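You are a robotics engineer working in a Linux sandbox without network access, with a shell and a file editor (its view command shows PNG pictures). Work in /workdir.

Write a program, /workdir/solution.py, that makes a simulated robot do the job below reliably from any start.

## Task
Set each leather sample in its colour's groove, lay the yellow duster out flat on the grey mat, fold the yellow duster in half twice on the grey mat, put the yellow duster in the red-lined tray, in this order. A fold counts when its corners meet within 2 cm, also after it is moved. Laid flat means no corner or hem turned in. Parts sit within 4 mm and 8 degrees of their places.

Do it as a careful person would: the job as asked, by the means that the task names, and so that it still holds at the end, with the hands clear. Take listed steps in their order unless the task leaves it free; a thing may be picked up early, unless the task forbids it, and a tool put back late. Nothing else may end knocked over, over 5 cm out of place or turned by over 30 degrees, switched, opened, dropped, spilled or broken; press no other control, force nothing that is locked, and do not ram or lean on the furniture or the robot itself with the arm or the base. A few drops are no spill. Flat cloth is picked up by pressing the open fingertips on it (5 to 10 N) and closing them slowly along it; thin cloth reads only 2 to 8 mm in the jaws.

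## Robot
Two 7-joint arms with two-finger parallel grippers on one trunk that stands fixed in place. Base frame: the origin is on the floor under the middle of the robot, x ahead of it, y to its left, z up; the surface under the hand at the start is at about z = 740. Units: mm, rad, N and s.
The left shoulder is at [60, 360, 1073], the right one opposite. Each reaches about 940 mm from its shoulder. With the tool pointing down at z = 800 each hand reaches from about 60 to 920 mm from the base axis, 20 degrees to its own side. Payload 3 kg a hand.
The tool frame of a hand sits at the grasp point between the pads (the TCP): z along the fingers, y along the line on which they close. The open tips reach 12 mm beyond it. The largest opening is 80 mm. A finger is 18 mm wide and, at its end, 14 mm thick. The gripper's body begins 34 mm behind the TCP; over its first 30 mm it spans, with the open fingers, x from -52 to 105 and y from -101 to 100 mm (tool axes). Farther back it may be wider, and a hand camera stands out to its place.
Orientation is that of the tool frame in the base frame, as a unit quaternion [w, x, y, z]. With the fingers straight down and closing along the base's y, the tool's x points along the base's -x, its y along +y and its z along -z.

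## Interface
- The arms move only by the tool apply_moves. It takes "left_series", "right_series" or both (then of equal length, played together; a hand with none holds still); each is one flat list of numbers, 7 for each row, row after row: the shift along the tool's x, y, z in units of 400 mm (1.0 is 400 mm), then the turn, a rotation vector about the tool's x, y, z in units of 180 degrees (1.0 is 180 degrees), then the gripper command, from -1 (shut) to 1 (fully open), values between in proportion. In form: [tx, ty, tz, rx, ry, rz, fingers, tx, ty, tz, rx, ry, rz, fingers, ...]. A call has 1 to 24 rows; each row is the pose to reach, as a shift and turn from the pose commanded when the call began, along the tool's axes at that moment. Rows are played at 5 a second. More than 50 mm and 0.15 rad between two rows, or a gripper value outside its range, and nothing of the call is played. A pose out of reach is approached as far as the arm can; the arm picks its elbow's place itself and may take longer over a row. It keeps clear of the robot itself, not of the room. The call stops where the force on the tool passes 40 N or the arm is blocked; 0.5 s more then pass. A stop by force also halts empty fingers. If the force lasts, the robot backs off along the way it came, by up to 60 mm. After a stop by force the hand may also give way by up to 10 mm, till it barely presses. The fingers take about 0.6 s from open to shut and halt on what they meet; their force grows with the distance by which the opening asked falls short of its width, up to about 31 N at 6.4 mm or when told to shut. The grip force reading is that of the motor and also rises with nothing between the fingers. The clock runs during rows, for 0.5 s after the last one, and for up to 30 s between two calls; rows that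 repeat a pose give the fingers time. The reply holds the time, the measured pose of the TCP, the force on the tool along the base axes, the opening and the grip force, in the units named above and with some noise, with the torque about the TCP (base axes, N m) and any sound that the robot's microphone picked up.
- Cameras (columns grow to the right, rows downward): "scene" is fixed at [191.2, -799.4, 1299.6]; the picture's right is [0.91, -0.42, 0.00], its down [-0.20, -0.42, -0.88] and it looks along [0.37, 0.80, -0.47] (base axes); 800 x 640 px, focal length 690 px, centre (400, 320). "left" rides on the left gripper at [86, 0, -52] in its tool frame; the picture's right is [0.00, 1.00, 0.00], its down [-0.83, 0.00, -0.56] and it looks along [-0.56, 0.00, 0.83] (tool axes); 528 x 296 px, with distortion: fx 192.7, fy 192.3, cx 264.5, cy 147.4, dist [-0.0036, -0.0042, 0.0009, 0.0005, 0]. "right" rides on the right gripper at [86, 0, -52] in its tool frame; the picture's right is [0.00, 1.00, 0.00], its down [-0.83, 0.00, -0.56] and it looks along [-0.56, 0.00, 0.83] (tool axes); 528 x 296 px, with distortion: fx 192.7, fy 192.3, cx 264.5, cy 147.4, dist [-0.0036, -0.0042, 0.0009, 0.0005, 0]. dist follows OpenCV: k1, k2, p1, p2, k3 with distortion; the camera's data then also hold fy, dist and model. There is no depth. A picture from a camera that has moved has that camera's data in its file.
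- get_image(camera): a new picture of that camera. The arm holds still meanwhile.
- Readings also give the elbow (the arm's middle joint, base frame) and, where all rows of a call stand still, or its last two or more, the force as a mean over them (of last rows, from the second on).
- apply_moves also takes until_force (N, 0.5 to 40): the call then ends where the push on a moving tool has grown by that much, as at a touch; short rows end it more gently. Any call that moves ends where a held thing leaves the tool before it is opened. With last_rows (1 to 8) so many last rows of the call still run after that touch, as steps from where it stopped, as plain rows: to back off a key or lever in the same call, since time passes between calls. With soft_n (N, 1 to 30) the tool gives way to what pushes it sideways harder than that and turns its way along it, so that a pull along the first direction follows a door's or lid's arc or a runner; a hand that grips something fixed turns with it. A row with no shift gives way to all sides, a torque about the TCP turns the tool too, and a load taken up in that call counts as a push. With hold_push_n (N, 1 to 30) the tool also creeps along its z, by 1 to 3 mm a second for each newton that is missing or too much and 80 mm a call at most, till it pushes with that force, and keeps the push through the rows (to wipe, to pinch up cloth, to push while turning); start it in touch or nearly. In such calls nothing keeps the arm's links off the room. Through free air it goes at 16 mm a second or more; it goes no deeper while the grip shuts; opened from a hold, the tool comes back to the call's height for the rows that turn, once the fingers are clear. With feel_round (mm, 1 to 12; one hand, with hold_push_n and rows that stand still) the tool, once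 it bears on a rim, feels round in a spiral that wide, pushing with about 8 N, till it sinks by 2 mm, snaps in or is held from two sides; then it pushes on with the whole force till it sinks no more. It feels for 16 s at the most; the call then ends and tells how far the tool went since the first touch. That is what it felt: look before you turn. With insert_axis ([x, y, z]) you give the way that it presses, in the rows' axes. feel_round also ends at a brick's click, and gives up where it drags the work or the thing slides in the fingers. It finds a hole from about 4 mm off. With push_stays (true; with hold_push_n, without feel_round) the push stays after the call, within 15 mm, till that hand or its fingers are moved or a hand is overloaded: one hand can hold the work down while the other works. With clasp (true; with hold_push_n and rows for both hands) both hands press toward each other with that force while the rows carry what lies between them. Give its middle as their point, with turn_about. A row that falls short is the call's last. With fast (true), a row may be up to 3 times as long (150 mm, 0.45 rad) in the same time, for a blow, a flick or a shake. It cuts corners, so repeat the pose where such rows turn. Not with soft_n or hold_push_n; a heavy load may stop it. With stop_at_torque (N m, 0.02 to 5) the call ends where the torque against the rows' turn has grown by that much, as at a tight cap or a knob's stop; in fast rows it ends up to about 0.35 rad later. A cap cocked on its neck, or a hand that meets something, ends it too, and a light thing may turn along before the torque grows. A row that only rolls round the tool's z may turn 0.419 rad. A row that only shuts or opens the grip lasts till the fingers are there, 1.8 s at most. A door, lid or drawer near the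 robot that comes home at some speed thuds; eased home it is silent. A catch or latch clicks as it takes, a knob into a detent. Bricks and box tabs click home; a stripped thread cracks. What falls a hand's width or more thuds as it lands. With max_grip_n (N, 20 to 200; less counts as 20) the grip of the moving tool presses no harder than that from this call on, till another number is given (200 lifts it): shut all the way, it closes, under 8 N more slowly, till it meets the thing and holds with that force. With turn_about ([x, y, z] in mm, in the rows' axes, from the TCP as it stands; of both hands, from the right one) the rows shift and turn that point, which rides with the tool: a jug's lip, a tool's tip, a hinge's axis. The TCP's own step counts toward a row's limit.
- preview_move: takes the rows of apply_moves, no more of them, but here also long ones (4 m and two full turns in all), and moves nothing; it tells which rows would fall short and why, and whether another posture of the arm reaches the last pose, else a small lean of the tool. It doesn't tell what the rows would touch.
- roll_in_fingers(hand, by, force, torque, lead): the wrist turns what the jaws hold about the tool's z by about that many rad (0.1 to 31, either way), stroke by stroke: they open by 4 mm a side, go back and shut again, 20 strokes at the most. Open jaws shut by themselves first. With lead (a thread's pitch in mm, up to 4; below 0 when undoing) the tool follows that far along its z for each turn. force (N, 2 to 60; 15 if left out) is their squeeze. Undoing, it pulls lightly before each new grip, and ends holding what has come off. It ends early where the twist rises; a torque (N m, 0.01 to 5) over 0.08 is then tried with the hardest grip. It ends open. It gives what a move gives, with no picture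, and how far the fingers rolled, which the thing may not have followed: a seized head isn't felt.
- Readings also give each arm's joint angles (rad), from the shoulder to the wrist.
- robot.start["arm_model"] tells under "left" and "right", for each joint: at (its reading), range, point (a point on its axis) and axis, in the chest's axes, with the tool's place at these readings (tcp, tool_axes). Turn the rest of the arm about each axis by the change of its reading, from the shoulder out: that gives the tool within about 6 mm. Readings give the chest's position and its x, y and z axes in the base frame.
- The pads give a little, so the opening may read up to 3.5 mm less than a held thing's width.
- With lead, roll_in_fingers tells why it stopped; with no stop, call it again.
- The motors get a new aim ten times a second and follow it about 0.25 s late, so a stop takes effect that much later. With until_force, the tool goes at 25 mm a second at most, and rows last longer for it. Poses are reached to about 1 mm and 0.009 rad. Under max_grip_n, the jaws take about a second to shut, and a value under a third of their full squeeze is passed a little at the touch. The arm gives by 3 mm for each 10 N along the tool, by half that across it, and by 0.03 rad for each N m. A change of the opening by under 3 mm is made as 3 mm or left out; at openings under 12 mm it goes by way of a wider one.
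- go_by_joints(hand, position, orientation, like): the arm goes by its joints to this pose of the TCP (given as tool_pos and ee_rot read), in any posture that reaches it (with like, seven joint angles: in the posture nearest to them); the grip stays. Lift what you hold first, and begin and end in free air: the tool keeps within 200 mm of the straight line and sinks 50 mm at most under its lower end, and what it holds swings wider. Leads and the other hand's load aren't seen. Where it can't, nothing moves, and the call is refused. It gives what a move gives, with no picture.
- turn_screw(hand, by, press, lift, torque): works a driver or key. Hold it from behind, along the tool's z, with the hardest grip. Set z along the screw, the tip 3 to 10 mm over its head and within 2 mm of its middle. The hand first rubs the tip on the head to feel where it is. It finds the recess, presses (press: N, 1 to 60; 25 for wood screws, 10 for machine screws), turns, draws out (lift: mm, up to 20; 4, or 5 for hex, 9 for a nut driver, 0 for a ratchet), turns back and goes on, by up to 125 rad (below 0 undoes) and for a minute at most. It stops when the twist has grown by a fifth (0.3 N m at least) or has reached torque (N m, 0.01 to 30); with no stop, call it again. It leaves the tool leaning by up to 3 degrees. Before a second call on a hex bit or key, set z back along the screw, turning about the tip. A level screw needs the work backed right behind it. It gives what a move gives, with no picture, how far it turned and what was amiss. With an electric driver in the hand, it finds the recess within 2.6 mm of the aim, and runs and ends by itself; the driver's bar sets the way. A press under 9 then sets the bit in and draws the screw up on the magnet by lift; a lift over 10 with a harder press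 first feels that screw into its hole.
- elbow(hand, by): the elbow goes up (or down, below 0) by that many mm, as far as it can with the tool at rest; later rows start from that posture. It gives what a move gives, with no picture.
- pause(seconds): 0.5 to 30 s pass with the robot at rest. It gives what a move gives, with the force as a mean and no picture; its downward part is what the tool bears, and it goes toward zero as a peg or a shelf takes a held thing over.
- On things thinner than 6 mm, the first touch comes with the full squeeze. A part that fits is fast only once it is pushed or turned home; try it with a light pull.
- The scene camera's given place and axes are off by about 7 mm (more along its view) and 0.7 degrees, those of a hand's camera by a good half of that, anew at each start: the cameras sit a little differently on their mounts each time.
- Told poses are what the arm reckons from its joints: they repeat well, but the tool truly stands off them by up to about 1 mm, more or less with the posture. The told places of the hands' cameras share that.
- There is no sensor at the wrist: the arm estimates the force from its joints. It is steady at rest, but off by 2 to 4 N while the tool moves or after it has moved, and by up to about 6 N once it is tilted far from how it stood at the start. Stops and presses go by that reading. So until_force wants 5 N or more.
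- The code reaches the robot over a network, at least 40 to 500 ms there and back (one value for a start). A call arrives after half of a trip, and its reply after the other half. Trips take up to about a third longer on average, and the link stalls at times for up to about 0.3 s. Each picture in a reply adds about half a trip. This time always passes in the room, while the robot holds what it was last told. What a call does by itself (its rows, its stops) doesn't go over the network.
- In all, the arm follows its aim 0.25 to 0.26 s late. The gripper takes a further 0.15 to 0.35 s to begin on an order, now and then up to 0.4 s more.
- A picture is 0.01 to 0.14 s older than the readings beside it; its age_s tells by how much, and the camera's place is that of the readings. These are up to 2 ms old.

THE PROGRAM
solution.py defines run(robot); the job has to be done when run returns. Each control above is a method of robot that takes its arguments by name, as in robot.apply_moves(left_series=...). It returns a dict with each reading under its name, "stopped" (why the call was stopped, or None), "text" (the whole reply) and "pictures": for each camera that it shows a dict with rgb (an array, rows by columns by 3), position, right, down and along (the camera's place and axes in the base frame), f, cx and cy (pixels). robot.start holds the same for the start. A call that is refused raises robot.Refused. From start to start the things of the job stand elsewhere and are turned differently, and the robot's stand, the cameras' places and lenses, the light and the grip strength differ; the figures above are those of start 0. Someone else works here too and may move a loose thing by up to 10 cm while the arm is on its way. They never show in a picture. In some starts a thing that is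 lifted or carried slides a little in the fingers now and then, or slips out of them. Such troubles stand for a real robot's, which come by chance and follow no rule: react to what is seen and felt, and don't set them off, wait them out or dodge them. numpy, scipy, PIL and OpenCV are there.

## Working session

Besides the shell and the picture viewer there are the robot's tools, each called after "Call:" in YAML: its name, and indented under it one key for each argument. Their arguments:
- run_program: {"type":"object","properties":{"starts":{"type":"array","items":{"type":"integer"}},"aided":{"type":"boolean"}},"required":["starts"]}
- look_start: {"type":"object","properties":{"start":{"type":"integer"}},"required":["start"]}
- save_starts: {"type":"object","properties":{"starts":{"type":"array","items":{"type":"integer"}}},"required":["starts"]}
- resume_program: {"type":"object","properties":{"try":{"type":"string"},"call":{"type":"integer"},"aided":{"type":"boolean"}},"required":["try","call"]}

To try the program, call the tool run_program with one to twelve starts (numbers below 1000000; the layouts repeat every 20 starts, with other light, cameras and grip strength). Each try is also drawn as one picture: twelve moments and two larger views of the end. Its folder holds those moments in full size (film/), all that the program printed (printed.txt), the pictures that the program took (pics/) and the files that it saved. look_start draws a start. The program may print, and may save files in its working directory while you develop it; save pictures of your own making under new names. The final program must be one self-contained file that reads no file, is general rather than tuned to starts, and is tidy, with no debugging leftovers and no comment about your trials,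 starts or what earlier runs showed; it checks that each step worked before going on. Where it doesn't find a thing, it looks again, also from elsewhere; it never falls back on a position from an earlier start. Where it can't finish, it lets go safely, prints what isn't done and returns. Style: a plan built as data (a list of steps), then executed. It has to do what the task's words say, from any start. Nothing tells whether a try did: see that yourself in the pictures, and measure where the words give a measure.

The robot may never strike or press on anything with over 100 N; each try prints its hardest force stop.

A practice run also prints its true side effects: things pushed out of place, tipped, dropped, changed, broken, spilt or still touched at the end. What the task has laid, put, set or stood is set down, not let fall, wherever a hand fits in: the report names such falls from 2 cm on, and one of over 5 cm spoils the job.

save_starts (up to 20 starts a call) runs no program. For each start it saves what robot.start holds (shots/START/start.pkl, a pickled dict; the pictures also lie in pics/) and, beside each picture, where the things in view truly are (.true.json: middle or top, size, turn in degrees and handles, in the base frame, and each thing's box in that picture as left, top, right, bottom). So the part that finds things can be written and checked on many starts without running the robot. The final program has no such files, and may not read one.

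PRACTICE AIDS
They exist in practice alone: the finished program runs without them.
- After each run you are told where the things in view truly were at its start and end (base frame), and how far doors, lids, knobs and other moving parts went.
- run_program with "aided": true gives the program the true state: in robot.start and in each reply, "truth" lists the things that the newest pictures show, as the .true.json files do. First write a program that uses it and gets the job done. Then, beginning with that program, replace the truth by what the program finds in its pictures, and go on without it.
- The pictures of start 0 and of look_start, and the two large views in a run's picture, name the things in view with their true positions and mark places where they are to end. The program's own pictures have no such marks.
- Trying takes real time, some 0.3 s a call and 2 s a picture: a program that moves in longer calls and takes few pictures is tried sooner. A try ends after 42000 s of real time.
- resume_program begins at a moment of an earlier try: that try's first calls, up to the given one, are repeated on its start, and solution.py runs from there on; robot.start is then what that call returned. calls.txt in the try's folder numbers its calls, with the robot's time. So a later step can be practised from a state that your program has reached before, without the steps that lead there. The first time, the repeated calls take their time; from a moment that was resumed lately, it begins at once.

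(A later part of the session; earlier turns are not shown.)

```bash
cd /workdir; cat dev/lib0.py
```

```text
import math, pickle, time, traceback
import cv2
import numpy as np
from scipy.spatial.transform import Rotation as Rot

DOWN = np.diag([-1.0, 1.0, -1.0])
def rz(a): return Rot.from_rotvec([0, 0, math.radians(a)]).as_matrix()
def ry(a): return Rot.from_rotvec([0, math.radians(a), 0]).as_matrix()
def rx(a): return Rot.from_rotvec([math.radians(a), 0, 0]).as_matrix()
def down(yaw=0.0, pitch=0.0, roll=0.0):
    return rz(yaw) @ ry(pitch) @ rx(roll) @ DOWN
def V(*a): return np.array(a, float)

class Bot:
    def __init__(self, robot):
        self.robot = robot
        self.last = robot.start
        self.grip = {s: (robot.start[s + '_gripper_width'] if robot.start[s+'_gripper_width']>12 else 0) for s in ('left', 'right')}
        self.n = 0
        self.verbose = True
    def pos(self, s): return np.array(self.last[s + '_tool_pos'], float)
    def rot(self, s):
        w, x, y, z = self.last[s + '_ee_rot']
        return Rot.from_quat([x, y, z, w]).as_matrix()
    def width(self, s): return self.last[s + '_gripper_width']
    def force(self, s): return np.array(self.last[s + '_ft_force'])
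    def show(self, tag=''):
        r = self.last
        print(tag, 't', r['time_s'], 'stop', r['stopped'], *[f"\n   {s} {r[s+'_tool_pos']} q {r[s+'_ee_rot']} F {r[s+'_ft_force']} w {r[s+'_gripper_width']} g {r[s+'_grasp_force']} j {r[s+'_joint angles']}" for s in ('left', 'right')])
    def dense(self, paths, step, turn):
        n = max(len(p) for p in paths.values())
        cur = {s: (self.pos(s), self.rot(s), self.grip[s]) for s in paths}
        out = {s: [] for s in paths}
        for i in range(n):
            nxt = {}
            k = 1
            for s, p in paths.items():
                w = list(p[min(i, len(p) - 1)]) + [None] * 3
                nxt[s] = tuple(c if x is None else (np.array(x, float) if j < 2 else x) for j, (x, c) in enumerate(zip(w[:3], cur[s])))
                a = Rot.from_matrix(cur[s][1].T @ nxt[s][1]).magnitude()
                k = max(k, math.ceil(np.linalg.norm(nxt[s][0] - cur[s][0]) / step), math.ceil(a / turn))
            for s in paths:
                rv = Rot.from_matrix(cur[s][1].T @ nxt[s][1]).as_rotvec()
                for j in range(1, k + 1):
                    f = j / k
                    out[s].append((cur[s][0] + f * (nxt[s][0] - cur[s][0]), cur[s][1] @ Rot.from_rotvec(f * rv).as_matrix(), cur[s][2] + f * (nxt[s][2] - cur[s][2])))
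            cur = nxt
        return out
    def rows(self, s, poses):
        p0, r0 = self.pos(s), self.rot(s)
        out = []
        for p, r, g in poses:
            out += list(r0.T @ (p - p0) / 400) + list(Rot.from_matrix(r0.T @ r).as_rotvec() / math.pi) + [float(np.clip(g / 40 - 1, -1, 1))]
        return [float(x) for x in out]
    def play(self, paths, step=40.0, turn=0.13, **kw):
        d = self.dense(paths, step, turn)
        n = len(next(iter(d.values())))
        per = math.ceil(n / math.ceil(n / (24 if turn<0.125 else 22)))
        for i in range(0, n, per):
            args = {s + '_series': self.rows(s, d[s][i:i + per]) for s in d}
            self.last = self.robot.apply_moves(**args, **kw)
            for s in d: self.grip[s] = d[s][i:i + per][-1][2]
            if self.last['stopped']:
                if 'as much as was asked' not in self.last['stopped']: print('STOPPED', self.last['time_s'], [f.name+':'+str(f.lineno) for f in traceback.extract_stack()[-4:-1]], self.last['stopped'][:90])
                return False
        return True
    def go(self, s, *way, **kw): return self.play({s: list(way)}, **kw)
    def look(self, cam, tag=None):
        r = self.robot.get_image(camera=cam)
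        p = r['pictures'][cam]
        if tag:
            d = dict(p); d['reading'] = {k: v for k, v in self.last.items() if k not in ('pictures',)}; d['truth'] = r.get('truth')
            pickle.dump(d, open(f'{tag}.pkl', 'wb'))
        return p
    def truth(self, name, r=None):
        t = (r or self.last).get('truth') or []
        for x in t:
            if x['name'] == name: return x
def aim(zdir, xdir):
    z = np.array(zdir, float); z /= np.linalg.norm(z)
    x = np.array(xdir, float); x -= z * (x @ z); x /= np.linalg.norm(x)
    return np.array([x, np.cross(z, x), z]).T
def dus(b, tag=''):
    t = b.truth('yellow duster')
    print(tag, 'T', t and (t['own_corners'], t['lies_open'], t['top_z']))
    return t
MAT = 742.0
def view(target, dist, yaw, pitch=22.0):
    R = rz(yaw) @ ry(pitch) @ DOWN
    d = R @ V(-math.sin(math.radians(23)), 0, math.cos(math.radians(23)))
    return (np.array(target, float) - dist * d - R @ V(86, 0, -52), R)
def sync(b):
    b.last = b.robot.pause(seconds=0.5)
    for s in ('left','right'): b.grip[s] = b.width(s) if b.width(s) > 12 else 0
def corners(b, tag=''):
    t = dus(b, tag); return np.array(t['own_corners'])
def shut(b, sides, n=8, push=7, to=0):
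    paths = {}
    for s in sides:
        p, R, g = b.pos(s), b.rot(s), b.grip[s]
        paths[s] = [(p + V(0, 0, -0.15 * (i % 2)), R, g + (to - g) * min(1, (i + 1) / n)) for i in range(n + 3)]
    b.play(paths, hold_push_n=push)
def pinch(b, targets, opening=40, z=MAT):
    b.play({s: [(V(p[0], p[1], z + 70), R, opening), (V(p[0], p[1], z + 19),)] for s, (p, R) in targets.items()})
    for s, (p, R) in targets.items():
        b.go(s, (V(p[0], p[1], z + 5), R), until_force=5, step=5)
    shut(b, list(targets)); b.show('pinched')
def shut(b, sides, n=2, push=7, to=0):
    paths = {}
    for s in sides:
        p, R, g = b.pos(s), b.rot(s), b.grip[s]
        paths[s] = [(p, R, g + (to - g) * min(1, (i + 1) / n)) for i in range(n)]
    b.play(paths, hold_push_n=push)
def unit(v): v=np.array(v,float); return v/np.linalg.norm(v)
def flat(v): return V(v[0],v[1],0)
def show2(b, tag=''):
    r=b.last; print(tag, r['time_s'], *[(r[s+'_tool_pos'], r[s+'_gripper_width'], r[s+'_grasp_force'], r[s+'_ft_force']) for s in ('left','right')])
def pinch(b, targets, opening=40, z=MAT):
    b.play({s: [(V(p[0], p[1], z + 70), R, opening), (V(p[0], p[1], z + 15),)] for s, (p, R) in targets.items()})
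    shut(b, list(targets)); show2(b, 'pinched')
def edge_pinch(b, Pr, Pl, inner, a=20, d=20, opening=30):
    e = unit(flat(Pl-Pr)); n = V(-e[1], e[0], 0); n *= np.sign(n@(inner-Pr))
    phi = math.degrees(math.atan2(-e[0], e[1]))
    pinch(b, {'right': (Pr+a*e+d*n, down(90+phi)), 'left': (Pl-a*e+d*n, down(-90+phi))}, opening)
    return e, n
def pair(x, y, z, D, g=None, pitch=0):
    return {'left': (V(x, y+D/2, z), ry(pitch)@down(-90), g), 'right': (V(x, y-D/2, z), ry(pitch)@down(90), g)}
def both(b, *ws, **kw): return b.play({s: [w[s] for w in ws] for s in ('left','right')}, **kw)
def overview(b, tag):
    b.play({'left':[(b.pos('left')+V(0,0,70),),view((520,60,MAT),400,0)+(80,)], 'right':[(b.pos('right')+V(0,0,70),),(V(480,-330,950),None,80)]})
    b.look('left',tag); sync(b); return corners(b, tag)
def pinch(b, targets, opening=40, z=MAT, n=3):
    b.play({s: [(V(p[0], p[1], z + 70), R, opening), (V(p[0], p[1], z + 19),)] for s, (p, R) in targets.items()})
    for s, (p, R) in targets.items():
        f0 = b.force(s)
        b.go(s, (V(p[0], p[1], z + 7), R), until_force=5, step=4); print(s, 'touch', b.pos(s), f0, b.force(s))
        g = b.grip[s]; p = b.pos(s)
        b.go(s, *[(p, R, x) for x in [g] + list(np.linspace(g, 0, n + 1)[1:])], hold_push_n=7); print(s, 'shut', b.last['time_s'], b.pos(s), b.force(s), b.width(s), b.last[s+'_grasp_force'])
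def yaw_for(s, out):
    a = math.degrees(math.atan2(-out[1], -out[0]))
    lo = -125 if s == 'right' else -235
    return (a - lo) % 360 + lo
def scoop(b, jobs, tag=None, gap=12, press=1.2, z=MAT):
    # jobs: side -> (edge point, inward normal, camera direction, hem length)
    W = {}
    for s, (P, n, out, h) in jobs.items():
        R = down(yaw_for(s, out)); o = h + gap
        W[s] = (flat(P) + n * (h - o / 2), R, o, n)
    b.play({s: [(V(*b.pos(s)[:2], max(b.pos(s)[2], z + 60)),), (p + V(0,0,z+60), R, o), (p + V(0,0,z+19),)] for s, (p, R, o, n) in W.items()})
    for s, (p, R, o, n) in W.items():
        b.go(s, (p + V(0,0,z+7), R), until_force=5, step=4); q = b.pos(s) - V(0,0,press); print(s, 'touch', b.pos(s))
        ws = list(np.arange(o, 0, -4.0)[1:]) + [0, 0]
        rows = [(q + n*(o-w)/2*0.85 + V(0,0,max(0,(14-w)/14*6.5)), R, w) for w in ws]
        if tag:
            k = sum(w >= 13 for w in ws)
            b.go(s, *rows[:k]); b.look(s, tag+s[0]+'0'); b.go(s, *[(r[0]+V(0,0,press*0),)+r[1:] for r in rows[k:]]); b.look(s, tag+s[0]+'1')
        else: b.go(s, *rows)
        print(s, 'shut', b.pos(s), b.force(s), b.width(s), b.last[s+'_grasp_force'])
def leaned(n, deg):
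    # the finger on the -n side goes lower
    return Rot.from_rotvec(np.cross(n, V(0,0,1))*math.radians(deg)).as_matrix()
def scoop(b, jobs, tag=None, gap=10, press=1.5, z=MAT, lean=2.5, rise_at=12):
    W = {}
    for s, (P, n, out, h) in jobs.items():
        R = leaned(n, lean) @ down(yaw_for(s, out)); o = h + gap
        W[s] = (flat(P) + n * (h - o / 2) - flat(R[:,2])*12, R, o, n)
    b.play({s: [(V(*b.pos(s)[:2], max(b.pos(s)[2], z + 50)),), (p + V(0,0,z+50), R, o), (p + V(0,0,z+20),)] for s, (p, R, o, n) in W.items()})
    for s, (p, R, o, n) in W.items():
        b.go(s, (p + V(0,0,z+7), R), until_force=5, step=4); q = b.pos(s) - V(0,0,press); zt=b.pos(s)[2]
        ws = list(np.arange(o, 0, -4.0)[1:]) + [0, 0]
        k = math.tan(math.radians(lean))
        rows = [(q + n*(o-w)/2*0.85 + V(0,0,-(o-w)/2*k + max(0,(rise_at-w)/rise_at*7.5)), R, w) for w in ws]
        b.go(s, *rows)
        if tag: b.look(s, tag+s[0])
        print(tag, s, 'touch', zt, 'shut', b.pos(s), b.force(s), b.width(s), b.last[s+'_grasp_force'])
def nip(b, jobs, tag=None, press=1.5, z=MAT, rise_at=15, lean=0.0, follow=0.0):
    # jobs: side -> (centre, closing direction, camera direction, opening)
    W = {}
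    for s, (P, n, out, o) in jobs.items():
        R = leaned(n, lean) @ down(yaw_for(s, out))
        W[s] = (flat(P), R, o, n)
    b.play({s: [(V(*b.pos(s)[:2], max(b.pos(s)[2], z + 50)),), (p + V(0,0,z+50), R, o), (p + V(0,0,z+21),)] for s, (p, R, o, n) in W.items()})
    for s, (p, R, o, n) in W.items():
        b.go(s, (p + V(0,0,z+7), R), until_force=5, step=4); q = b.pos(s) - V(0,0,press); zt=b.pos(s)[2]
        ws = list(np.arange(o, 0, -4.0)[1:]) + [0, 0]
        rows = [(q + n*(o-w)/2*follow + (R[:,0]*0.6*(-1)**i if not follow else 0) + V(0,0,max(0,(rise_at-w)/rise_at*7)), R, w) for i,w in enumerate(ws)]
        t=b.last['time_s']; b.go(s, *rows)
        if tag: b.look(s, tag+s[0]+'0')
        print(tag, s, 'touch', zt, 'shut %.1f'%(b.last['time_s']-t), b.pos(s), b.force(s), b.width(s), b.last[s+'_grasp_force'])
def oview(b, tag):
    b.play({'left':[(b.pos('left')+V(0,0,70),),view((520,60,MAT),330,0)+(80,)], 'right':[(b.pos('right')+V(0,0,70),),(V(480,-330,950),None,80)]})
    b.look('left',tag); sync(b); return corners(b, tag)
def nip1(b, s, P, out, o=44, press=1.5, z=MAT, rise_at=15, tag=None, drift=None, rise=7):
    R = down(yaw_for(s, out)); p = flat(P)
    b.go(s, (V(*b.pos(s)[:2], max(b.pos(s)[2], z + 45)),), (p + V(0,0,z+45), R, o), (p + V(0,0,z+21),))
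    b.go(s, (p + V(0,0,z+7), R), until_force=5, step=4); q = b.pos(s) - V(0,0,press); zt=b.pos(s)[2]; tq=np.array(b.last[s+'_torque'])@R[:,0]
    ws = list(np.arange(o, 0, -4.0)[1:]) + [0, 0]
    dr = V(0,0,0) if drift is None else drift
    rows = [(q + dr*(o-w)/2 + R[:,0]*0.6*(-1)**i + V(0,0,max(0,(rise_at-w)/rise_at*rise)), R, w) for i,w in enumerate(ws)]
    b.go(s, *rows)
    if tag: b.look(s, tag+s[0]+'0')
    print(tag, s, 'touch', zt, 'tq %.2f'%tq, 'w', b.width(s))
    return b.width(s) > 0.7
def tr(b, tag=''):
    b.look('scene'); sync(b); return corners(b, tag)
def nip1(b, s, P, out, o=44, press=1.0, z=MAT, rise_at=20, tag=None, drift=None, rise=8, tilt=0, dw=4.0):
    R = rz(yaw_for(s, out)) @ ry(tilt) @ DOWN; p = flat(P) - flat(R[:,2])*12
    b.go(s, (V(*b.pos(s)[:2], max(b.pos(s)[2], z + 45)),), (p + V(0,0,z+45), R, o), (p + V(0,0,z+24),))
    b.go(s, (p + V(0,0,z+7), R), until_force=5, step=4); q = b.pos(s) - V(0,0,press); zt=b.pos(s)[2]
    ws = list(np.arange(o, 0, -dw)[1:]) + [0, 0]
    dr = V(0,0,0) if drift is None else drift
    rows = [(q + dr*(o-w)/2 + R[:,0]*0.6*(-1)**i*(drift is None) + V(0,0,max(0,(rise_at-w)/rise_at*rise)), R, w) for i,w in enumerate(ws)]
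    ok = b.go(s, *rows)
    if tag: b.look(s, tag+s[0]+'0')
    print(tag, s, 'touch', zt, 'w', b.width(s))
    return ok and 0.7 < b.width(s) < 9
def sides(c): return np.round([np.linalg.norm((c[i]-c[i-1])[:2]) for i in range(4)])
def spread(b, s, to, z=MAT, press=1.0, drift=None, first=12):
    p=b.pos(s); R=b.rot(s)
    b.go(s,(V(p[0],p[1],z+22),R,first))
    b.go(s,(V(p[0],p[1],z+7),R), until_force=5, step=4); q=b.pos(s)-V(0,0,press); zt=b.pos(s)[2]
    dr = V(0,0,0) if drift is None else drift
    ws=np.linspace(first,to,9)[1:]
    b.go(s,*[(q+dr*(i+1)/8+R[:,0]*0.6*(-1)**i,R,w) for i,w in enumerate(ws)],(q+dr+R[:,0]*0.6,),(q+dr-R[:,0]*0.6,),(q+dr+V(0,0,25),))
    return zt
def tc(b): 
    t=b.truth('yellow duster'); return np.array(t['own_corners']), t['top_z'], t['lies_open']
def nip1(b, s, P, out, o=44, press=1.0, z=MAT, rise_at=20, tag=None, drift=None, rise=8, tilt=0, dw=4.0, hover=45):
    R = rz(yaw_for(s, out)) @ ry(tilt) @ DOWN; p = flat(P) - flat(R[:,2])*12
    b.go(s, (V(*b.pos(s)[:2], max(b.pos(s)[2], z + hover)),), (p + V(0,0,z+hover), R, o), (p + V(0,0,z+24),))
    b.go(s, (p + V(0,0,z+7), R), until_force=5, step=4); q = b.pos(s) - V(0,0,press); b.zt=b.pos(s)[2]
    ws = list(np.arange(o, 0, -dw)[1:]) + [0, 0]
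    dr = V(0,0,0) if drift is None else drift
    rows = [(q + dr*(o-w)/2 + R[:,0]*0.6*(-1)**i*(drift is None) + V(0,0,max(0,(rise_at-w)/rise_at*rise)), R, w) for i,w in enumerate(ws)]
    ok = b.go(s, *rows)
    if tag: b.look(s, tag+s[0]+'0')
    return ok and 0.7 < b.width(s) < 9
def touch(b, s, p, R, z):
    for k in range(4):
        b.go(s, (V(p[0],p[1],z+7), R), until_force=5, step=4)
        if b.pos(s)[2] < z+18: break
    return b.pos(s)
def nip1(b, s, P, out, o=44, press=1.0, z=MAT, rise_at=20, tag=None, drift=None, rise=8, tilt=0, dw=4.0, hover=45):
    R = rz(yaw_for(s, out)) @ ry(tilt) @ DOWN; p = flat(P) - flat(R[:,2])*12
    b.go(s, (V(*b.pos(s)[:2], max(b.pos(s)[2], z + hover)),), (p + V(0,0,z+hover), R, o), (p + V(0,0,z+24),))
    q = touch(b,s,p,R,z) - V(0,0,press); b.zt=b.pos(s)[2]
    ws = list(np.arange(o, 0, -dw)[1:]) + [0, 0]
    dr = V(0,0,0) if drift is None else drift
    rows = [(q + dr*(o-w)/2 + R[:,0]*0.6*(-1)**i*(drift is None) + V(0,0,max(0,(rise_at-w)/rise_at*rise)), R, w) for i,w in enumerate(ws)]
    ok = b.go(s, *rows)
    if tag: b.look(s, tag+s[0]+'0')
    return ok and 0.7 < b.width(s) < 18
def lay_round(b, c, i, j, tag, C=V(517,60,0), inset=36, extra=20):
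    # i: left corner, j: right corner
    e = unit(flat(c[i]-c[j])); n = V(e[1],-e[0],0); n *= np.sign(n@(c.mean(0)-c[i]))
    for s,k,d in (('left',i,e),('right',j,-e)):
        if not nip1(b,s,c[k]-18*d+inset*n,d,44,tag=tag): print('MISS',s,b.width(s)); return False
    D=min(np.linalg.norm(b.pos('left')-b.pos('right'))+3,258); u=-np.sign(n[0])
    def pr(x,z,g=None,D=D): return pair(C[0]+u*x,C[1],z,D,g)
    end=148-inset-22-extra
    both(b,pr(70,830),pr(-20,950),pr(end-290,1020),step=30); print(tag,'hang',tc(b))
    both(b,pr(end-20,782),pr(end+12,776),step=22)
    both(b,pr(end+4,764),pr(end+4,764,12),step=6)
    for s in ('left','right'): b.look(s,tag+s[0]+'1')
    Q={s:touch(b,s,b.pos(s),b.rot(s),MAT)-V(0,0,1) for s in ('left','right')}
    R={s:b.rot(s) for s in Q}; sg={'left':1,'right':-1}
    b.play({s:[(Q[s]+V(u*(22+extra)*f,sg[s]*4*f,0),R[s],12+44*f) for f in np.linspace(0,1,12)[1:]]+[(Q[s]+V(u*(23+extra),sg[s]*4,0),),(Q[s]+V(u*(24+extra),sg[s]*4,0),),(Q[s]+V(u*(24+extra),sg[s]*4,25),)] for s in Q})
    for s in ('left','right'): b.look(s,tag+s[0]+'2')
    c,top,op=tc(b); print(tag,c.tolist(),sides(c),top,op,b.last['time_s']); return True
def touch(b, s, p, R, z):
    for k in range(4):
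        b.go(s, (V(p[0],p[1],z+9), R), until_force=5, step=2)
        if b.pos(s)[2] < z+17: break
    return b.pos(s)
def slide(b, c, i, j, dist, tag, z=MAT, apart=6):
    e = unit(flat(c[i]-c[j])); n = V(e[1],-e[0],0); n *= np.sign(n@(c.mean(0)-c[i]))
    W={s:(flat(c[k])-18*d+22*n, down(yaw_for(s,d)),d) for s,k,d in (('left',i,e),('right',j,-e))}
    b.play({s:[(V(*b.pos(s)[:2],max(b.pos(s)[2],z+50)),),(p+V(0,0,z+50),R,0),(p+V(0,0,z+20),)] for s,(p,R,d) in W.items()})
    Q={s:touch(b,s,p,R,z)-V(0,0,0.5) for s,(p,R,d) in W.items()}
    b.play({s:[(Q[s]-n*10+d*apart,R),(Q[s]-n*dist+d*apart,),(Q[s]-n*dist+d*apart+V(0,0,25),)] for s,(p,R,d) in W.items()},step=8)
    c,top,op=tc(b); print(tag,c.tolist(),sides(c),top,op,b.last['time_s']); return c
def lay_round(b, c, i, j, tag, C=V(517,60,0), over=30):
    e = unit(flat(c[i]-c[j])); n = V(e[1],-e[0],0); n *= np.sign(n@(c.mean(0)-c[i]))
    for s,k,d in (('left',i,e),('right',j,-e)):
        if not nip1(b,s,c[k]-16*d+12*n,d,44,tag=tag,drift=0.75*n): print('MISS',s,b.width(s)); return False
    D=min(np.linalg.norm(b.pos('left')-b.pos('right'))+2,262); u=-np.sign(n[0])
    def pr(x,z,g=None,D=D): return pair(C[0]+u*x,C[1],z,D,g)
    end=148-30+over
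    both(b,pr(70,830),pr(-20,950),pr(end-330,1035),step=30)
    both(b,pr(end-40,778),pr(end,763),step=22)
    both(b,pr(end+2,763,15),pr(end+4,763,40),pr(end+30,761,60),pr(end+45,761,60),pr(end+45,790,60),step=10)
    for s in ('left','right'): b.look(s,tag+s[0]+'1')
    c,top,op=tc(b); print(tag,c.tolist(),sides(c),top,op,b.last['time_s']); return True
def gaps(c): 
    return np.round([np.linalg.norm(c[i]-c[j]) for i,j in ((0,3),(1,2),(0,1),(2,3),(0,2),(1,3))])
def rep(b,tag):
    c,top,op=tc(b); print(tag,c.astype(int).tolist(),gaps(c),top,op,b.last['time_s']); return c
def fold1(b,c,C=V(517,60,0),u=1,o=46):
    k=np.argsort(c[:,1]); Rm=c[k[:2]].mean(0); Lm=c[k[2:]].mean(0); e=unit(flat(Lm-Rm))
    b.play({'left':[(V(520,260,850),down(-90))], 'right':[(V(520,-200,850),down(90))]})
    for s,P,d in (('left',Lm,e),('right',Rm,-e)):
        if not nip1(b,s,P-18*d,d,o,tag='b'): print('MISS',s,b.width(s)); return False
    D=np.linalg.norm(b.pos('left')-b.pos('right'))-1
    def pr(x,z,g=None,D=D): return pair(C[0]+u*x,C[1],z,D,g)
    b.play({s:[(V(*b.pos(s)[:2],905),)] for s in ('left','right')},step=20)
    both(b,pr(-130,905),pr(-130,904),step=20); rep(b,'hang')
    both(b,pr(10,778),pr(55,763),step=15); rep(b,'laid')
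    both(b,pr(57,763,15),pr(59,763,40),pr(85,762,60),pr(100,762,60),pr(100,790,60),step=10)
    b.look('left','bl3'); b.look('right','br3'); rep(b,'fold1'); return True
def tilted(s,out,tilt=-12): return rz(yaw_for(s,out))@ry(tilt)@DOWN
def fold2(b,c,hem='left',C=V(517,60,0),u=1,o=48,back=14,tag='c',W=149):
    other='right' if hem=='left' else 'left'
    k=np.argsort(c[:,1]); Rm=c[k[:2]].mean(0); Lm=c[k[2:]].mean(0); e=unit(flat(Lm-Rm)); n=V(e[1],-e[0],0)
    H=flat(Rm+Lm)/2; R=tilted(hem,-n); R2=tilted(other,n)
    b.play({hem:[(V(400,260,850) if hem=='left' else V(400,-200,850),R)], other:[(V(620,-200,900) if hem=='left' else V(620,260,900),R2)]})
    p=H+20*n-flat(R[:,2])*12
    b.go(hem,(p+V(0,0,MAT+45),R,o),(p+V(0,0,MAT+22),)); q=touch(b,hem,p,R,MAT+2); print('zt',q[2])
    q=q-V(0,0,1); b.go(hem,(q,),(q+back*n,),(q+(back+1)*n,),(q+(back+2)*n,),(q+(back+2)*n+V(0,0,10),),step=4); b.look(hem,tag+'p'); rep(b,'pushed')
    ok=nip1(b,hem,H+11*n,-n,o,tag=tag,tilt=-12,hover=24,z=MAT+1); print(b.zt,b.width(hem)); rep(b,'pinched')
    if not ok: return False
    ok=nip1(b,other,H+(W-14)*n,n,o,tag=tag,tilt=-12,hover=40,z=MAT+2); print(b.zt,b.width(other)); rep(b,'pinched')
    if not ok: return False
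    D=np.linalg.norm(b.pos('left')-b.pos('right'))-1; print('D',D)
    def pr(y,z,g=None): return {hem:(V(C[0]-D/2,C[1]+u*y,z),tilted(hem,V(-1,0,0)),g),other:(V(C[0]+D/2,C[1]+u*y,z),tilted(other,V(1,0,0)),g)}
    b.play({s:[(V(*b.pos(s)[:2],905),)] for s in ('left','right')},step=20)
    both(b,pr(-130,905),pr(-130,904),step=20); rep(b,'hang'); b.look('scene',tag+'_s')
    both(b,pr(10,781),pr(55,767),step=15); rep(b,'laid')
    both(b,pr(57,767,15),pr(59,767,40),pr(85,767,60),pr(100,767,60),pr(100,795,60),step=10)
    b.look('left',tag+'l3'); b.look('right',tag+'r3'); rep(b,'fold2')
    b.play({s:[(b.pos(s)+V(0,90 if s=='left' else -200,80),)] for s in ('left','right')})
    return True
def transfer(b,P,n,T=V(435,366,744),tag='d'):
    # P: middle of the folded edge, n: inward normal
    if not nip1(b,'left',P+12*n,V(-1,0,0)+0*n,48,tag=tag,drift=0.75*n,z=MAT+4,rise_at=24,rise=9): print('MISS',b.width('left')); return False
    print(b.zt,b.width('left')); rep(b,'pinched'); R=down(0)
    def at(y,z,g=None): return (V(T[0],T[1]+y,z),R,g)
    b.go('left',(V(*(b.pos('left')+50*n)[:2],860),),(V(*(b.pos('left')+60*n)[:2],925),),at(-125,925),step=20); rep(b,'hang'); b.look('scene',tag+'_s'); b.look('left',tag+'l1')
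    b.go('left',at(-110,895),at(20,785),at(52,770),step=12); rep(b,'laid')
    b.go('left',at(53,770,15),at(54,770,36),at(60,770,36),at(60,820,36),step=10); b.look('left',tag+'l3')
    b.go('left',view(T,260,0)+(80,)); b.look('left','t'); rep(b,'tray')
def transfer(b,P,n,T=V(435,366,744),tag='d'):
    if not nip1(b,'left',P+12*n,V(0,1,0),48,tag=tag,drift=0.75*n,z=MAT+4,rise_at=24,rise=9): print('MISS',b.width('left')); return False
    print(b.zt,b.width('left')); rep(b,'pinched'); R=down(-90)
    def at(x,z,g=None): return (V(T[0]+x,T[1],z),R,g)
    b.go('left',(V(*(b.pos('left')+50*n)[:2],860),),(V(*(b.pos('left')+60*n)[:2],935),),step=20); rep(b,'hang'); b.look('scene',tag+'_s'); b.look('left',tag+'l1')
    b.go('left',at(-120,935),at(-105,895),step=25);b.look('scene',tag+'_s2'); b.go('left',at(20,785),at(52,770),step=12); rep(b,'laid')
    b.go('left',at(53,770,15),at(54,770,36),at(60,770,36),at(60,820,36),step=10); b.look('left',tag+'l3')
    b.go('left',view(T,260,0)+(80,)); b.look('left','t'); rep(b,'tray')
def scoop2(b, s, P, n, out, span=42, gap=12, lean=2.3, press=1.5, z=MAT, tag=None, rise_at=24, rise=9):
    R = leaned(n, lean) @ down(yaw_for(s, out)); o=span+gap; p = flat(P) + n*(span-o/2) - flat(R[:,2])*12
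    b.go(s, (V(*b.pos(s)[:2], max(b.pos(s)[2], z + 55)),), (p + V(0,0,z+55), R, o), (p + V(0,0,z+24),))
    q = touch(b,s,p,R,z+1) - V(0,0,press); b.zt=b.pos(s)[2]
    ws = list(np.arange(o, 0, -4.0)[1:]) + [0, 0]; k=math.tan(math.radians(lean))
    rows = [(q + n*(o-w)/2*0.9 + V(0,0,-(o-w)/2*k+max(0,(rise_at-w)/rise_at*rise)), R, w) for i,w in enumerate(ws)]
    k=sum(w>=22 for w in ws); b.go(s,*rows[:k]); b.look(s,tag+s[0]+'a'); dz=V(0,0,rows[k-1][0][2]-b.pos(s)[2]); rows=[(r[0]-dz,)+r[1:] for r in rows[k:]]
    ok = b.go(s, *rows)
    if tag: b.look(s, tag+s[0]+'0')
    return ok and 0.7 < b.width(s) < 22
def transfer(b,P,n,T=V(435,366,744),tag='d'):
    if not scoop2(b,'left',P,n,V(0,1,0),tag=tag,rise_at=10,rise=6): print('MISS',b.width('left')); return False
    print(b.zt,b.width('left')); rep(b,'pinched'); R=down(-90)
    def at(x,z,g=None): return (V(T[0]+x,T[1],z),R,g)
    b.go('left',(V(*(b.pos('left')+50*n)[:2],860),),(V(*(b.pos('left')+60*n)[:2],925),),step=20); rep(b,'hang'); b.look('scene',tag+'_s'); b.look('left',tag+'l1')
    b.go('left',at(-110,925),at(-95,890),step=25);b.look('scene',tag+'_s2'); b.go('left',at(20,785),at(50,770),step=12); rep(b,'laid')
    b.go('left',at(51,770,20),at(52,770,40),at(58,770,40),at(58,820,40),step=10); b.look('left',tag+'l3')
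    b.go('left',view(T,260,0)+(80,)); b.look('left','t'); rep(b,'tray')
def tp(c,D,g=None,yaw=0,tilt=-13):
    d=rz(yaw)@V(0,1,0)
    return {'left':(V(*c)+d*D/2,rz(-90+yaw)@ry(tilt)@DOWN,g),'right':(V(*c)-d*D/2,rz(90+yaw)@ry(tilt)@DOWN,g)}
def fold2(b,c,C=V(517,60,0),o=48,back=14,tag='c',W=149,taut=2):
    hem,other='left','right'
    k=np.argsort(c[:,1]); Rm=c[k[:2]].mean(0); Lm=c[k[2:]].mean(0); e=unit(flat(Lm-Rm)); n=V(e[1],-e[0],0)
    H=flat(Rm+Lm)/2; R=tilted(hem,-n,-13); R2=tilted(other,n,-13)
    b.play({hem:[(V(400,260,850),R)], other:[(V(620,-200,900),R2)]})
    if back:
        p=H+20*n-flat(R[:,2])*12
        b.go(hem,(p+V(0,0,MAT+45),R,o),(p+V(0,0,MAT+22),)); q=touch(b,hem,p,R,MAT+2)-V(0,0,1)
        b.go(hem,(q,),(q+back*n,),(q+(back+1)*n,),(q+(back+2)*n,),(q+(back+2)*n+V(0,0,10),),step=4); b.look(hem,tag+'p')
    ok=nip1(b,hem,H+12*n,-n,o,tag=tag,tilt=-13,hover=24,z=MAT+1); print(b.zt,b.width(hem))
    if not ok: return False
    ok=nip1(b,other,H+(W-12)*n,n,o,tag=tag,tilt=-13,hover=40,z=MAT+2); print(b.zt,b.width(other)); rep(b,'pinched')
    if not ok: return False
    D=np.linalg.norm(b.pos('left')-b.pos('right'))+taut; print('D',D); m=(b.pos('left')+b.pos('right'))/2
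    def pr(x,z,g=None): return tp((C[0]+x,C[1],z),D,g)
    both(b,tp((m[0],m[1],905),D,yaw=90),step=20)
    both(b,*[tp((m[0]+(C[0]-130-m[0])*f,C[1],905),D,yaw=90*(1-f)) for f in np.linspace(0,1,16)[1:]],pr(-130,904)); rep(b,'hang'); b.look('scene',tag+'_s')
    both(b,pr(10,781),pr(55,764),step=15); rep(b,'laid')
    both(b,pr(55,764,15),pr(55,764,40),pr(55,765,40),pr(55,810,40),step=10)
    b.look('left',tag+'l3'); b.look('right',tag+'r3'); rep(b,'fold2')
    b.last=b.robot.pause(seconds=1.5)
    return D
def regrasp(b,c,D,span=24,gap=14,lean=2.0,tag='d'):
    n=V(-1,0,0); o=span+gap; W=tp(flat(c)+n*(span-o/2),D)
    W={s:(p,leaned(n,lean)@R) for s,(p,R,g) in W.items()}
    b.play({s:[(p+V(0,0,MAT+55),R,o),(p+V(0,0,MAT+24),)] for s,(p,R) in W.items()})
    Q={s:touch(b,s,p,R,MAT+2)-V(0,0,1) for s,(p,R) in W.items()}; print([q[2] for q in Q.values()])
    ws=list(np.linspace(o,8,9)[1:])
    b.play({s:[(Q[s]+n*(o-w)/2*0.9,R,w) for w in ws]+[(Q[s]+n*((o-8)/2*0.9+i),R,8) for i in (1,0,1)]+[(Q[s]+n*((o-8)/2*0.9+2)+V(0,0,z),R,0) for z in (2,5,7,8)] for s,(p,R) in W.items()})
    for s in W: b.look(s,tag+s[0]+'0')
    print(b.width('left'),b.width('right')); rep(b,'regrasp')
def carry(b,D,T=V(435,366,744),tag='d'):
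    m=(b.pos('left')+b.pos('right'))/2
    def pr(x,z,g=None): return tp((T[0]+x,T[1],z),D,g)
    both(b,tp((m[0]-60,m[1],850),D),tp((m[0]-90,m[1],930),D),step=20); rep(b,'hang'); b.look('scene',tag+'_s')
    both(b,pr(-110,930),pr(-100,900),step=25); both(b,pr(20,785),pr(52,768),step=12); rep(b,'laid'); print(b.pos('right'))
    both(b,pr(53,768,20),pr(54,768,36),pr(60,768,36),pr(60,830,36),step=10)
    b.play({'left':[view(T,260,0)+(80,)],'right':[(V(480,-100,900),)]}); b.look('left','t'); rep(b,'tray')
def nip1(b, s, P, out, o=44, press=1.0, z=MAT, tag=None, drift=None, tilt=0, hover=45):
    R = rz(yaw_for(s, out)) @ ry(tilt) @ DOWN; p = flat(P) - flat(R[:,2])*12
    b.go(s, (V(*b.pos(s)[:2], max(b.pos(s)[2], z + hover)),), (p + V(0,0,z+hover), R, o), (p + V(0,0,z+22),))
    q = touch(b,s,p,R,z) - V(0,0,press); b.zt=b.pos(s)[2]
    ws = list(np.linspace(o, 10, 1+round((o-10)/4))[1:]) + [10,10,0,0,0,0]; up=[0]*(len(ws)-4)+[3,6,8,9]
    dr = V(0,0,0) if drift is None else drift
    rows = [(q + dr*(o-w)/2 + R[:,0]*0.6*(-1)**i + V(0,0,up[i]), R, w) for i,w in enumerate(ws)]
    ok = b.go(s, *rows)
    if tag: b.look(s, tag+s[0]+'0')
    return ok and 0.7 < b.width(s) < 18
```

```bash
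cd /workdir; for f in 9 10 11 12 13; do echo "--- e$f"; cat dev/e$f.py; done; ls runs | tr '\n' ' '; cat v/tile.py v/crop.py v/mix.py
```

```text
--- e9
def close(b, s, R, n, opening, mode):
    q = b.pos(s)
    if mode == 1:
        b.go(s, (q, R, opening), (q, R, 0), (q, R, 0), hold_push_n=6, max_grip_n=20)
    elif mode == 2:
        ws = np.arange(opening, -4, -4.0).clip(0)
        b.go(s, (q,R,opening), *[(q + n*(opening-w)/2*0.7, R, w) for w in ws[1:]], hold_push_n=6, max_grip_n=200)
    elif mode == 3:
        q = q - V(0,0,0.5)
        ws = np.arange(opening, -4, -4.0).clip(0)
        b.go(s, *[(q + n*(opening-w)/2*0.7 + V(0,0,max(0,(16-w)/4*1.5)), R, w) for w in ws[1:]], max_grip_n=200)
def trial(b, s, P, e, n, a, d, opening, tag, mode):
    R = down(yaw_for(s, -e))
    p = flat(P) + a*e + d*n
    b.go(s, (V(*b.pos(s)[:2],MAT+50),), (p+V(0,0,MAT+50), R, opening), (p+V(0,0,MAT+18),))
    b.go(s, (p+V(0,0,MAT+7), R), until_force=5, step=4); z=b.pos(s)[2]; t=b.last['time_s']
    close(b, s, R, n, opening, mode)
    q=b.pos(s); w=b.width(s); f=b.force(s); g=b.last[s+'_grasp_force']; t=b.last['time_s']-t
    b.go(s, (q+V(0,0,25),R,0), step=15); b.look(s, tag)
    print(tag, 'mode', mode, 'a', a, 'touch', z, 'dt %.1f'%t, q[2], f, 'w', w, g, '->', b.width(s), b.last[s+'_grasp_force'])
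    b.go(s, (q+V(0,0,8)-n*10,R),(q+V(0,0,3)-n*12,R),(None,None,opening),(q+V(0,0,50)-n*12,R))
def run(robot):
    b = Bot(robot); sync(b); t0=time.time()
    b.look('left'); sync(b); c = corners(b)
    e = unit(flat(c[3]-c[2])); n = V(e[1],-e[0],0)
    b.play({'left':[(V(420,300,850),down(-90))], 'right':[(V(420,-200,850),down(90))]})
    k=0
    for a,mode in ((20,2),(65,1),(110,3),(155,2)):
        trial(b,'right',c[2],e,n,a,12,44,f'h{k:02d}',mode); k+=1
    b.go('right',(V(420,-200,850),))
    for a,mode in ((20,3),(65,1),(105,2)):
        trial(b,'left',c[3],-e,n,a,12,44,f'h{k:02d}',mode); k+=1
    b.look('left'); sync(b); c = corners(b)
    for a,mode in ((70,3),(120,1),(170,2)):
        trial(b,'left',c[3],unit(flat(c[0]-c[3])),-e,a,12,44,f'h{k:02d}',mode); k+=1
    b.go('left',(V(420,300,850),))
    for a,mode in ((70,1),(120,3)):
        trial(b,'right',c[2],unit(flat(c[1]-c[2])),e,a,12,44,f'h{k:02d}',mode); k+=1
    overview(b,'h99'); print(time.time()-t0)
--- e10
def run(robot):
    b = Bot(robot); sync(b); t0=time.time()
    b.look('left'); sync(b); c = corners(b)
    e = unit(flat(c[3]-c[2])); n = V(e[1],-e[0],0)
    b.play({'left':[(V(420,260,850),down(-90))], 'right':[(V(420,-200,850),down(90))]})
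    scoop(b, {'left':(c[3]-18*e,n,e,14), 'right':(c[2]+18*e,n,-e,24)}, 'i')
    D = np.linalg.norm(b.pos('left')-b.pos('right')); print('D', D)
    x0=(b.pos('left')[0]+b.pos('right')[0])/2; xf=366+145
    r=xf-x0
    arc=[pair(xf-r*math.cos(t),62,760+0.8*r*math.sin(t),D) for t in np.radians([20,45,70,90,110,135,160])]
    both(b,*arc,pair(xf+r-8,62,765,D),step=25); corners(b); b.look('left','il2'); b.look('right','ir2')
    both(b,pair(xf+r-8,62,765,D,24),pair(xf+r-8,62,765,D,24)); corners(b); b.look('left','il3'); b.look('right','ir3')
    both(b,pair(xf+r+15,62,765,D,24),pair(xf+r+15,62,810,D,24),step=12); corners(b); b.look('left','il4'); b.look('right','ir4')
    overview(b,'iz'); print(time.time()-t0)
--- e11
def trial(b, s, P, e, n, a, h, lean, tag):
    scoop(b, {s:(P+a*e, n, -e, h)}, None, lean=lean)
    q=b.pos(s); R=b.rot(s)
    b.go(s, (q+V(0,0,15),R,0), step=15); b.look(s, tag); print('  ', tag, 'h', h, 'lean', lean, b.width(s))
    b.go(s, (q+V(0,0,4)-n*10,R),(q+V(0,0,4)-n*16,R,30),(q+V(0,0,40)-n*16,R,30))
def run(robot):
    b = Bot(robot); sync(b); t0=time.time()
    b.look('left'); sync(b); c = corners(b)
    e = unit(flat(c[3]-c[2])); n = V(e[1],-e[0],0)
    b.play({'left':[(V(420,300,850),down(-90))], 'right':[(V(400,-110,800),down(90),30)]})
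    for lean in (0,3,10):
        R=leaned(V(0,1,0),lean)@down(0)@rz(180) if 0 else leaned(V(1,0,0),lean)@down(90)
        b.go('right',(V(400,-112,764+lean*.5),R,30)); b.go('right',(V(400,-112,748),R),until_force=5,step=4); print('bare',lean,b.pos('right'))
    k=0
    def fresh():
        b.look('left'); return corners(b, '') if 0 else np.array(b.truth('yellow duster')['own_corners'])
    for a,h,lean in ((18,24,2.5),(110,18,2.5)):
        trial(b,'right',c[2],e,n,a,h,lean,f'j{k:02d}'); k+=1
    for a,h,lean in ((90,24,4),(170,18,4)):
        trial(b,'right',c[2],unit(flat(c[1]-c[2])),e,a,h,lean,f'j{k:02d}'); k+=1
    b.go('right',(V(420,-200,850),)); c=corners(b)
    for a,h,lean in ((18,18,2.5),(100,24,2.5)):
        trial(b,'left',c[3],-e,n,a,h,lean,f'j{k:02d}'); k+=1
    c=corners(b)
    for a,h,lean in ((100,18,2.5),(190,24,4)):
        trial(b,'left',c[3],unit(flat(c[0]-c[3])),-e,a,h,lean,f'j{k:02d}'); k+=1
    print(time.time()-t0)
--- e12
def run(robot):
    b = Bot(robot); sync(b); t0=time.time()
    b.look('left'); sync(b); c = corners(b)
    e = unit(flat(c[3]-c[2])); n = V(e[1],-e[0],0)
    b.play({'left':[(V(420,260,850),down(-90))], 'right':[(V(420,-200,850),down(90))]})
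    nip(b, {'left':(c[3]-16*e+12*n,n,e,44), 'right':(c[2]+16*e+12*n,n,-e,44)}, 'i', follow=0.7)
    D = np.linalg.norm(b.pos('left')-b.pos('right')); print('D', D)
    x0=(b.pos('left')[0]+b.pos('right')[0])/2; xf=366+140
    r=xf-x0
    arc=[pair(xf-r*math.cos(t),62,760+0.8*r*math.sin(t),D) for t in np.radians([20,45,70,90,110,135,160])]
    both(b,*arc,pair(xf+r-8,62,765,D),step=25); corners(b); b.look('left','il2'); b.look('right','ir2')
    both(b,pair(xf+r-8,62,765,D,50),pair(xf+r-8,62,765,D,50)); corners(b); b.look('left','il3'); b.look('right','ir3')
    b.last=robot.pause(seconds=2); b.look('left','il4'); b.look('right','ir4'); corners(b)
    b.play({'left':[(b.pos('left')+V(0,0,-4),),(b.pos('left')+V(65,0,-4),),(b.pos('left')+V(65,0,40),)], 'right':[(b.pos('right')+V(0,0,10),),(b.pos('right')+V(65,0,10),),(b.pos('right')+V(65,0,40),)]},step=12); corners(b); b.look('left','il5'); b.look('right','ir5')
    overview(b,'iz'); print(time.time()-t0)
--- e13
def run(robot):
    b = Bot(robot); sync(b); t0=time.time()
    b.look('left'); sync(b); c = corners(b)
    e = unit(flat(c[3]-c[2])); n = V(e[1],-e[0],0)
    dr = unit(n+e); dl = unit(n-e)
    b.play({'left':[(V(420,260,850),down(-135))], 'right':[(V(420,-200,850),down(135))]})
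    for s,i,d,out in (('left',3,dl,dr),('right',2,dr,dl)):
        for k in range(3):
            if nip1(b,s,c[i]+37*d,out,44,tag='a',drift=0.5*d): break
            b.go(s,(b.pos(s)+V(0,0,30),None,44)); c=tr(b)
    D=np.linalg.norm(b.pos('left')-b.pos('right'))-6; print(D)
    def pr(x,z,g=None,D=D): return {'left':(V(x,60+D/2,z),down(-135),g),'right':(V(x,60-D/2,z),down(135),g)}
    both(b,pr(430,830),pr(520,960),pr(680,1040),step=30); b.look('scene','a_s1'); corners(b)
    both(b,pr(690,1020),pr(450,780),pr(405,764),step=25); b.look('left','al2'); b.look('right','ar2'); corners(b)
    both(b,pr(405,764,30),pr(405,764,60)); b.look('left','al3'); b.look('right','ar3'); corners(b)
    c=oview(b,'az')
    print(time.time()-t0)
002_start0 003_start0 004_start0 005_start0 006_start0 007_start0 008_start0 009_start0 010_start0 011_start0 012_start0 013_start0 014_start0 015_start0 016_start0 017_start0 018_start0 019_start0 020_start0 021_start0 022_start0 023_start0 024_start0 025_start0 026_start0 027_start0 028_start0 029_start0 030_start0 import sys,pickle,cv2,numpy as np
def tile(ims,cols,out,scale=1.0):
    ims=[cv2.resize(i,None,fx=scale,fy=scale,interpolation=cv2.INTER_CUBIC if scale>1 else cv2.INTER_AREA) if scale!=1 else i for i in ims]
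    h=max(i.shape[0] for i in ims); w=max(i.shape[1] for i in ims)
    rows=(len(ims)+cols-1)//cols
    W=np.zeros((rows*h,cols*w,3),np.uint8)
    for k,i in enumerate(ims):
        if i.ndim==2: i=np.dstack([i]*3)
        W[k//cols*h:k//cols*h+i.shape[0],k%cols*w:k%cols*w+i.shape[1]]=i
    cv2.imwrite(out,W[...,::-1])
if __name__=='__main__':
    cols=int(sys.argv[1]); sc=float(sys.argv[2]); ims=[]
    for f in sys.argv[3:]:
        im=(pickle.load(open(f,'rb'))['rgb'] if f.endswith('pkl') else cv2.imread(f)[...,::-1]).copy()
        cv2.putText(im,f.split('/')[-1][:-4],(4,14),0,0.45,(255,0,255),1)
        ims.append(im)
    tile(ims,cols,'/workdir/v/t.png',sc)
import sys,pickle,cv2,numpy as np
from tile import tile
cols=int(sys.argv[1]); ims=[]
for f in sys.argv[2:]:
    im=pickle.load(open(f,'rb'))['rgb'][96:296,144:384]
    im=cv2.resize(im,None,fx=1.4,fy=1.4,interpolation=cv2.INTER_CUBIC)
    cv2.putText(im,f.split('/')[-1][:-4],(4,14),0,0.45,(255,0,255),1); ims.append(im)
tile(ims,cols,'/workdir/v/t.png')
import sys,pickle,cv2,numpy as np,os
sys.path.insert(0,'/workdir/dev')
from cam import Cam
from tile import tile
run='/workdir/runs/'+sys.argv[1]+'/'; cols=int(sys.argv[2]); ims=[]
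for n in sys.argv[3:]:
    f=run+n+'.pkl'
    if not os.path.exists(f): continue
    d=pickle.load(open(f,'rb'))
    if n[0]=='z': im=Cam(d).ortho((517,60),-90,400,340,743,1.25).copy()
    elif n[0]=='t': im=Cam(d).ortho((435,366),-90,280,238,746,0.875).copy()
    elif d['rgb'].shape[0]>400: im=cv2.resize(d['rgb'][180:452,160:480],(320,272))
    else: im=cv2.resize(d['rgb'][92:296,144:384],(320,272),interpolation=cv2.INTER_CUBIC)
    cv2.putText(im,n,(4,14),0,0.45,(255,0,255),1); ims.append(im)
tile(ims,cols,'/workdir/v/t.png')
```

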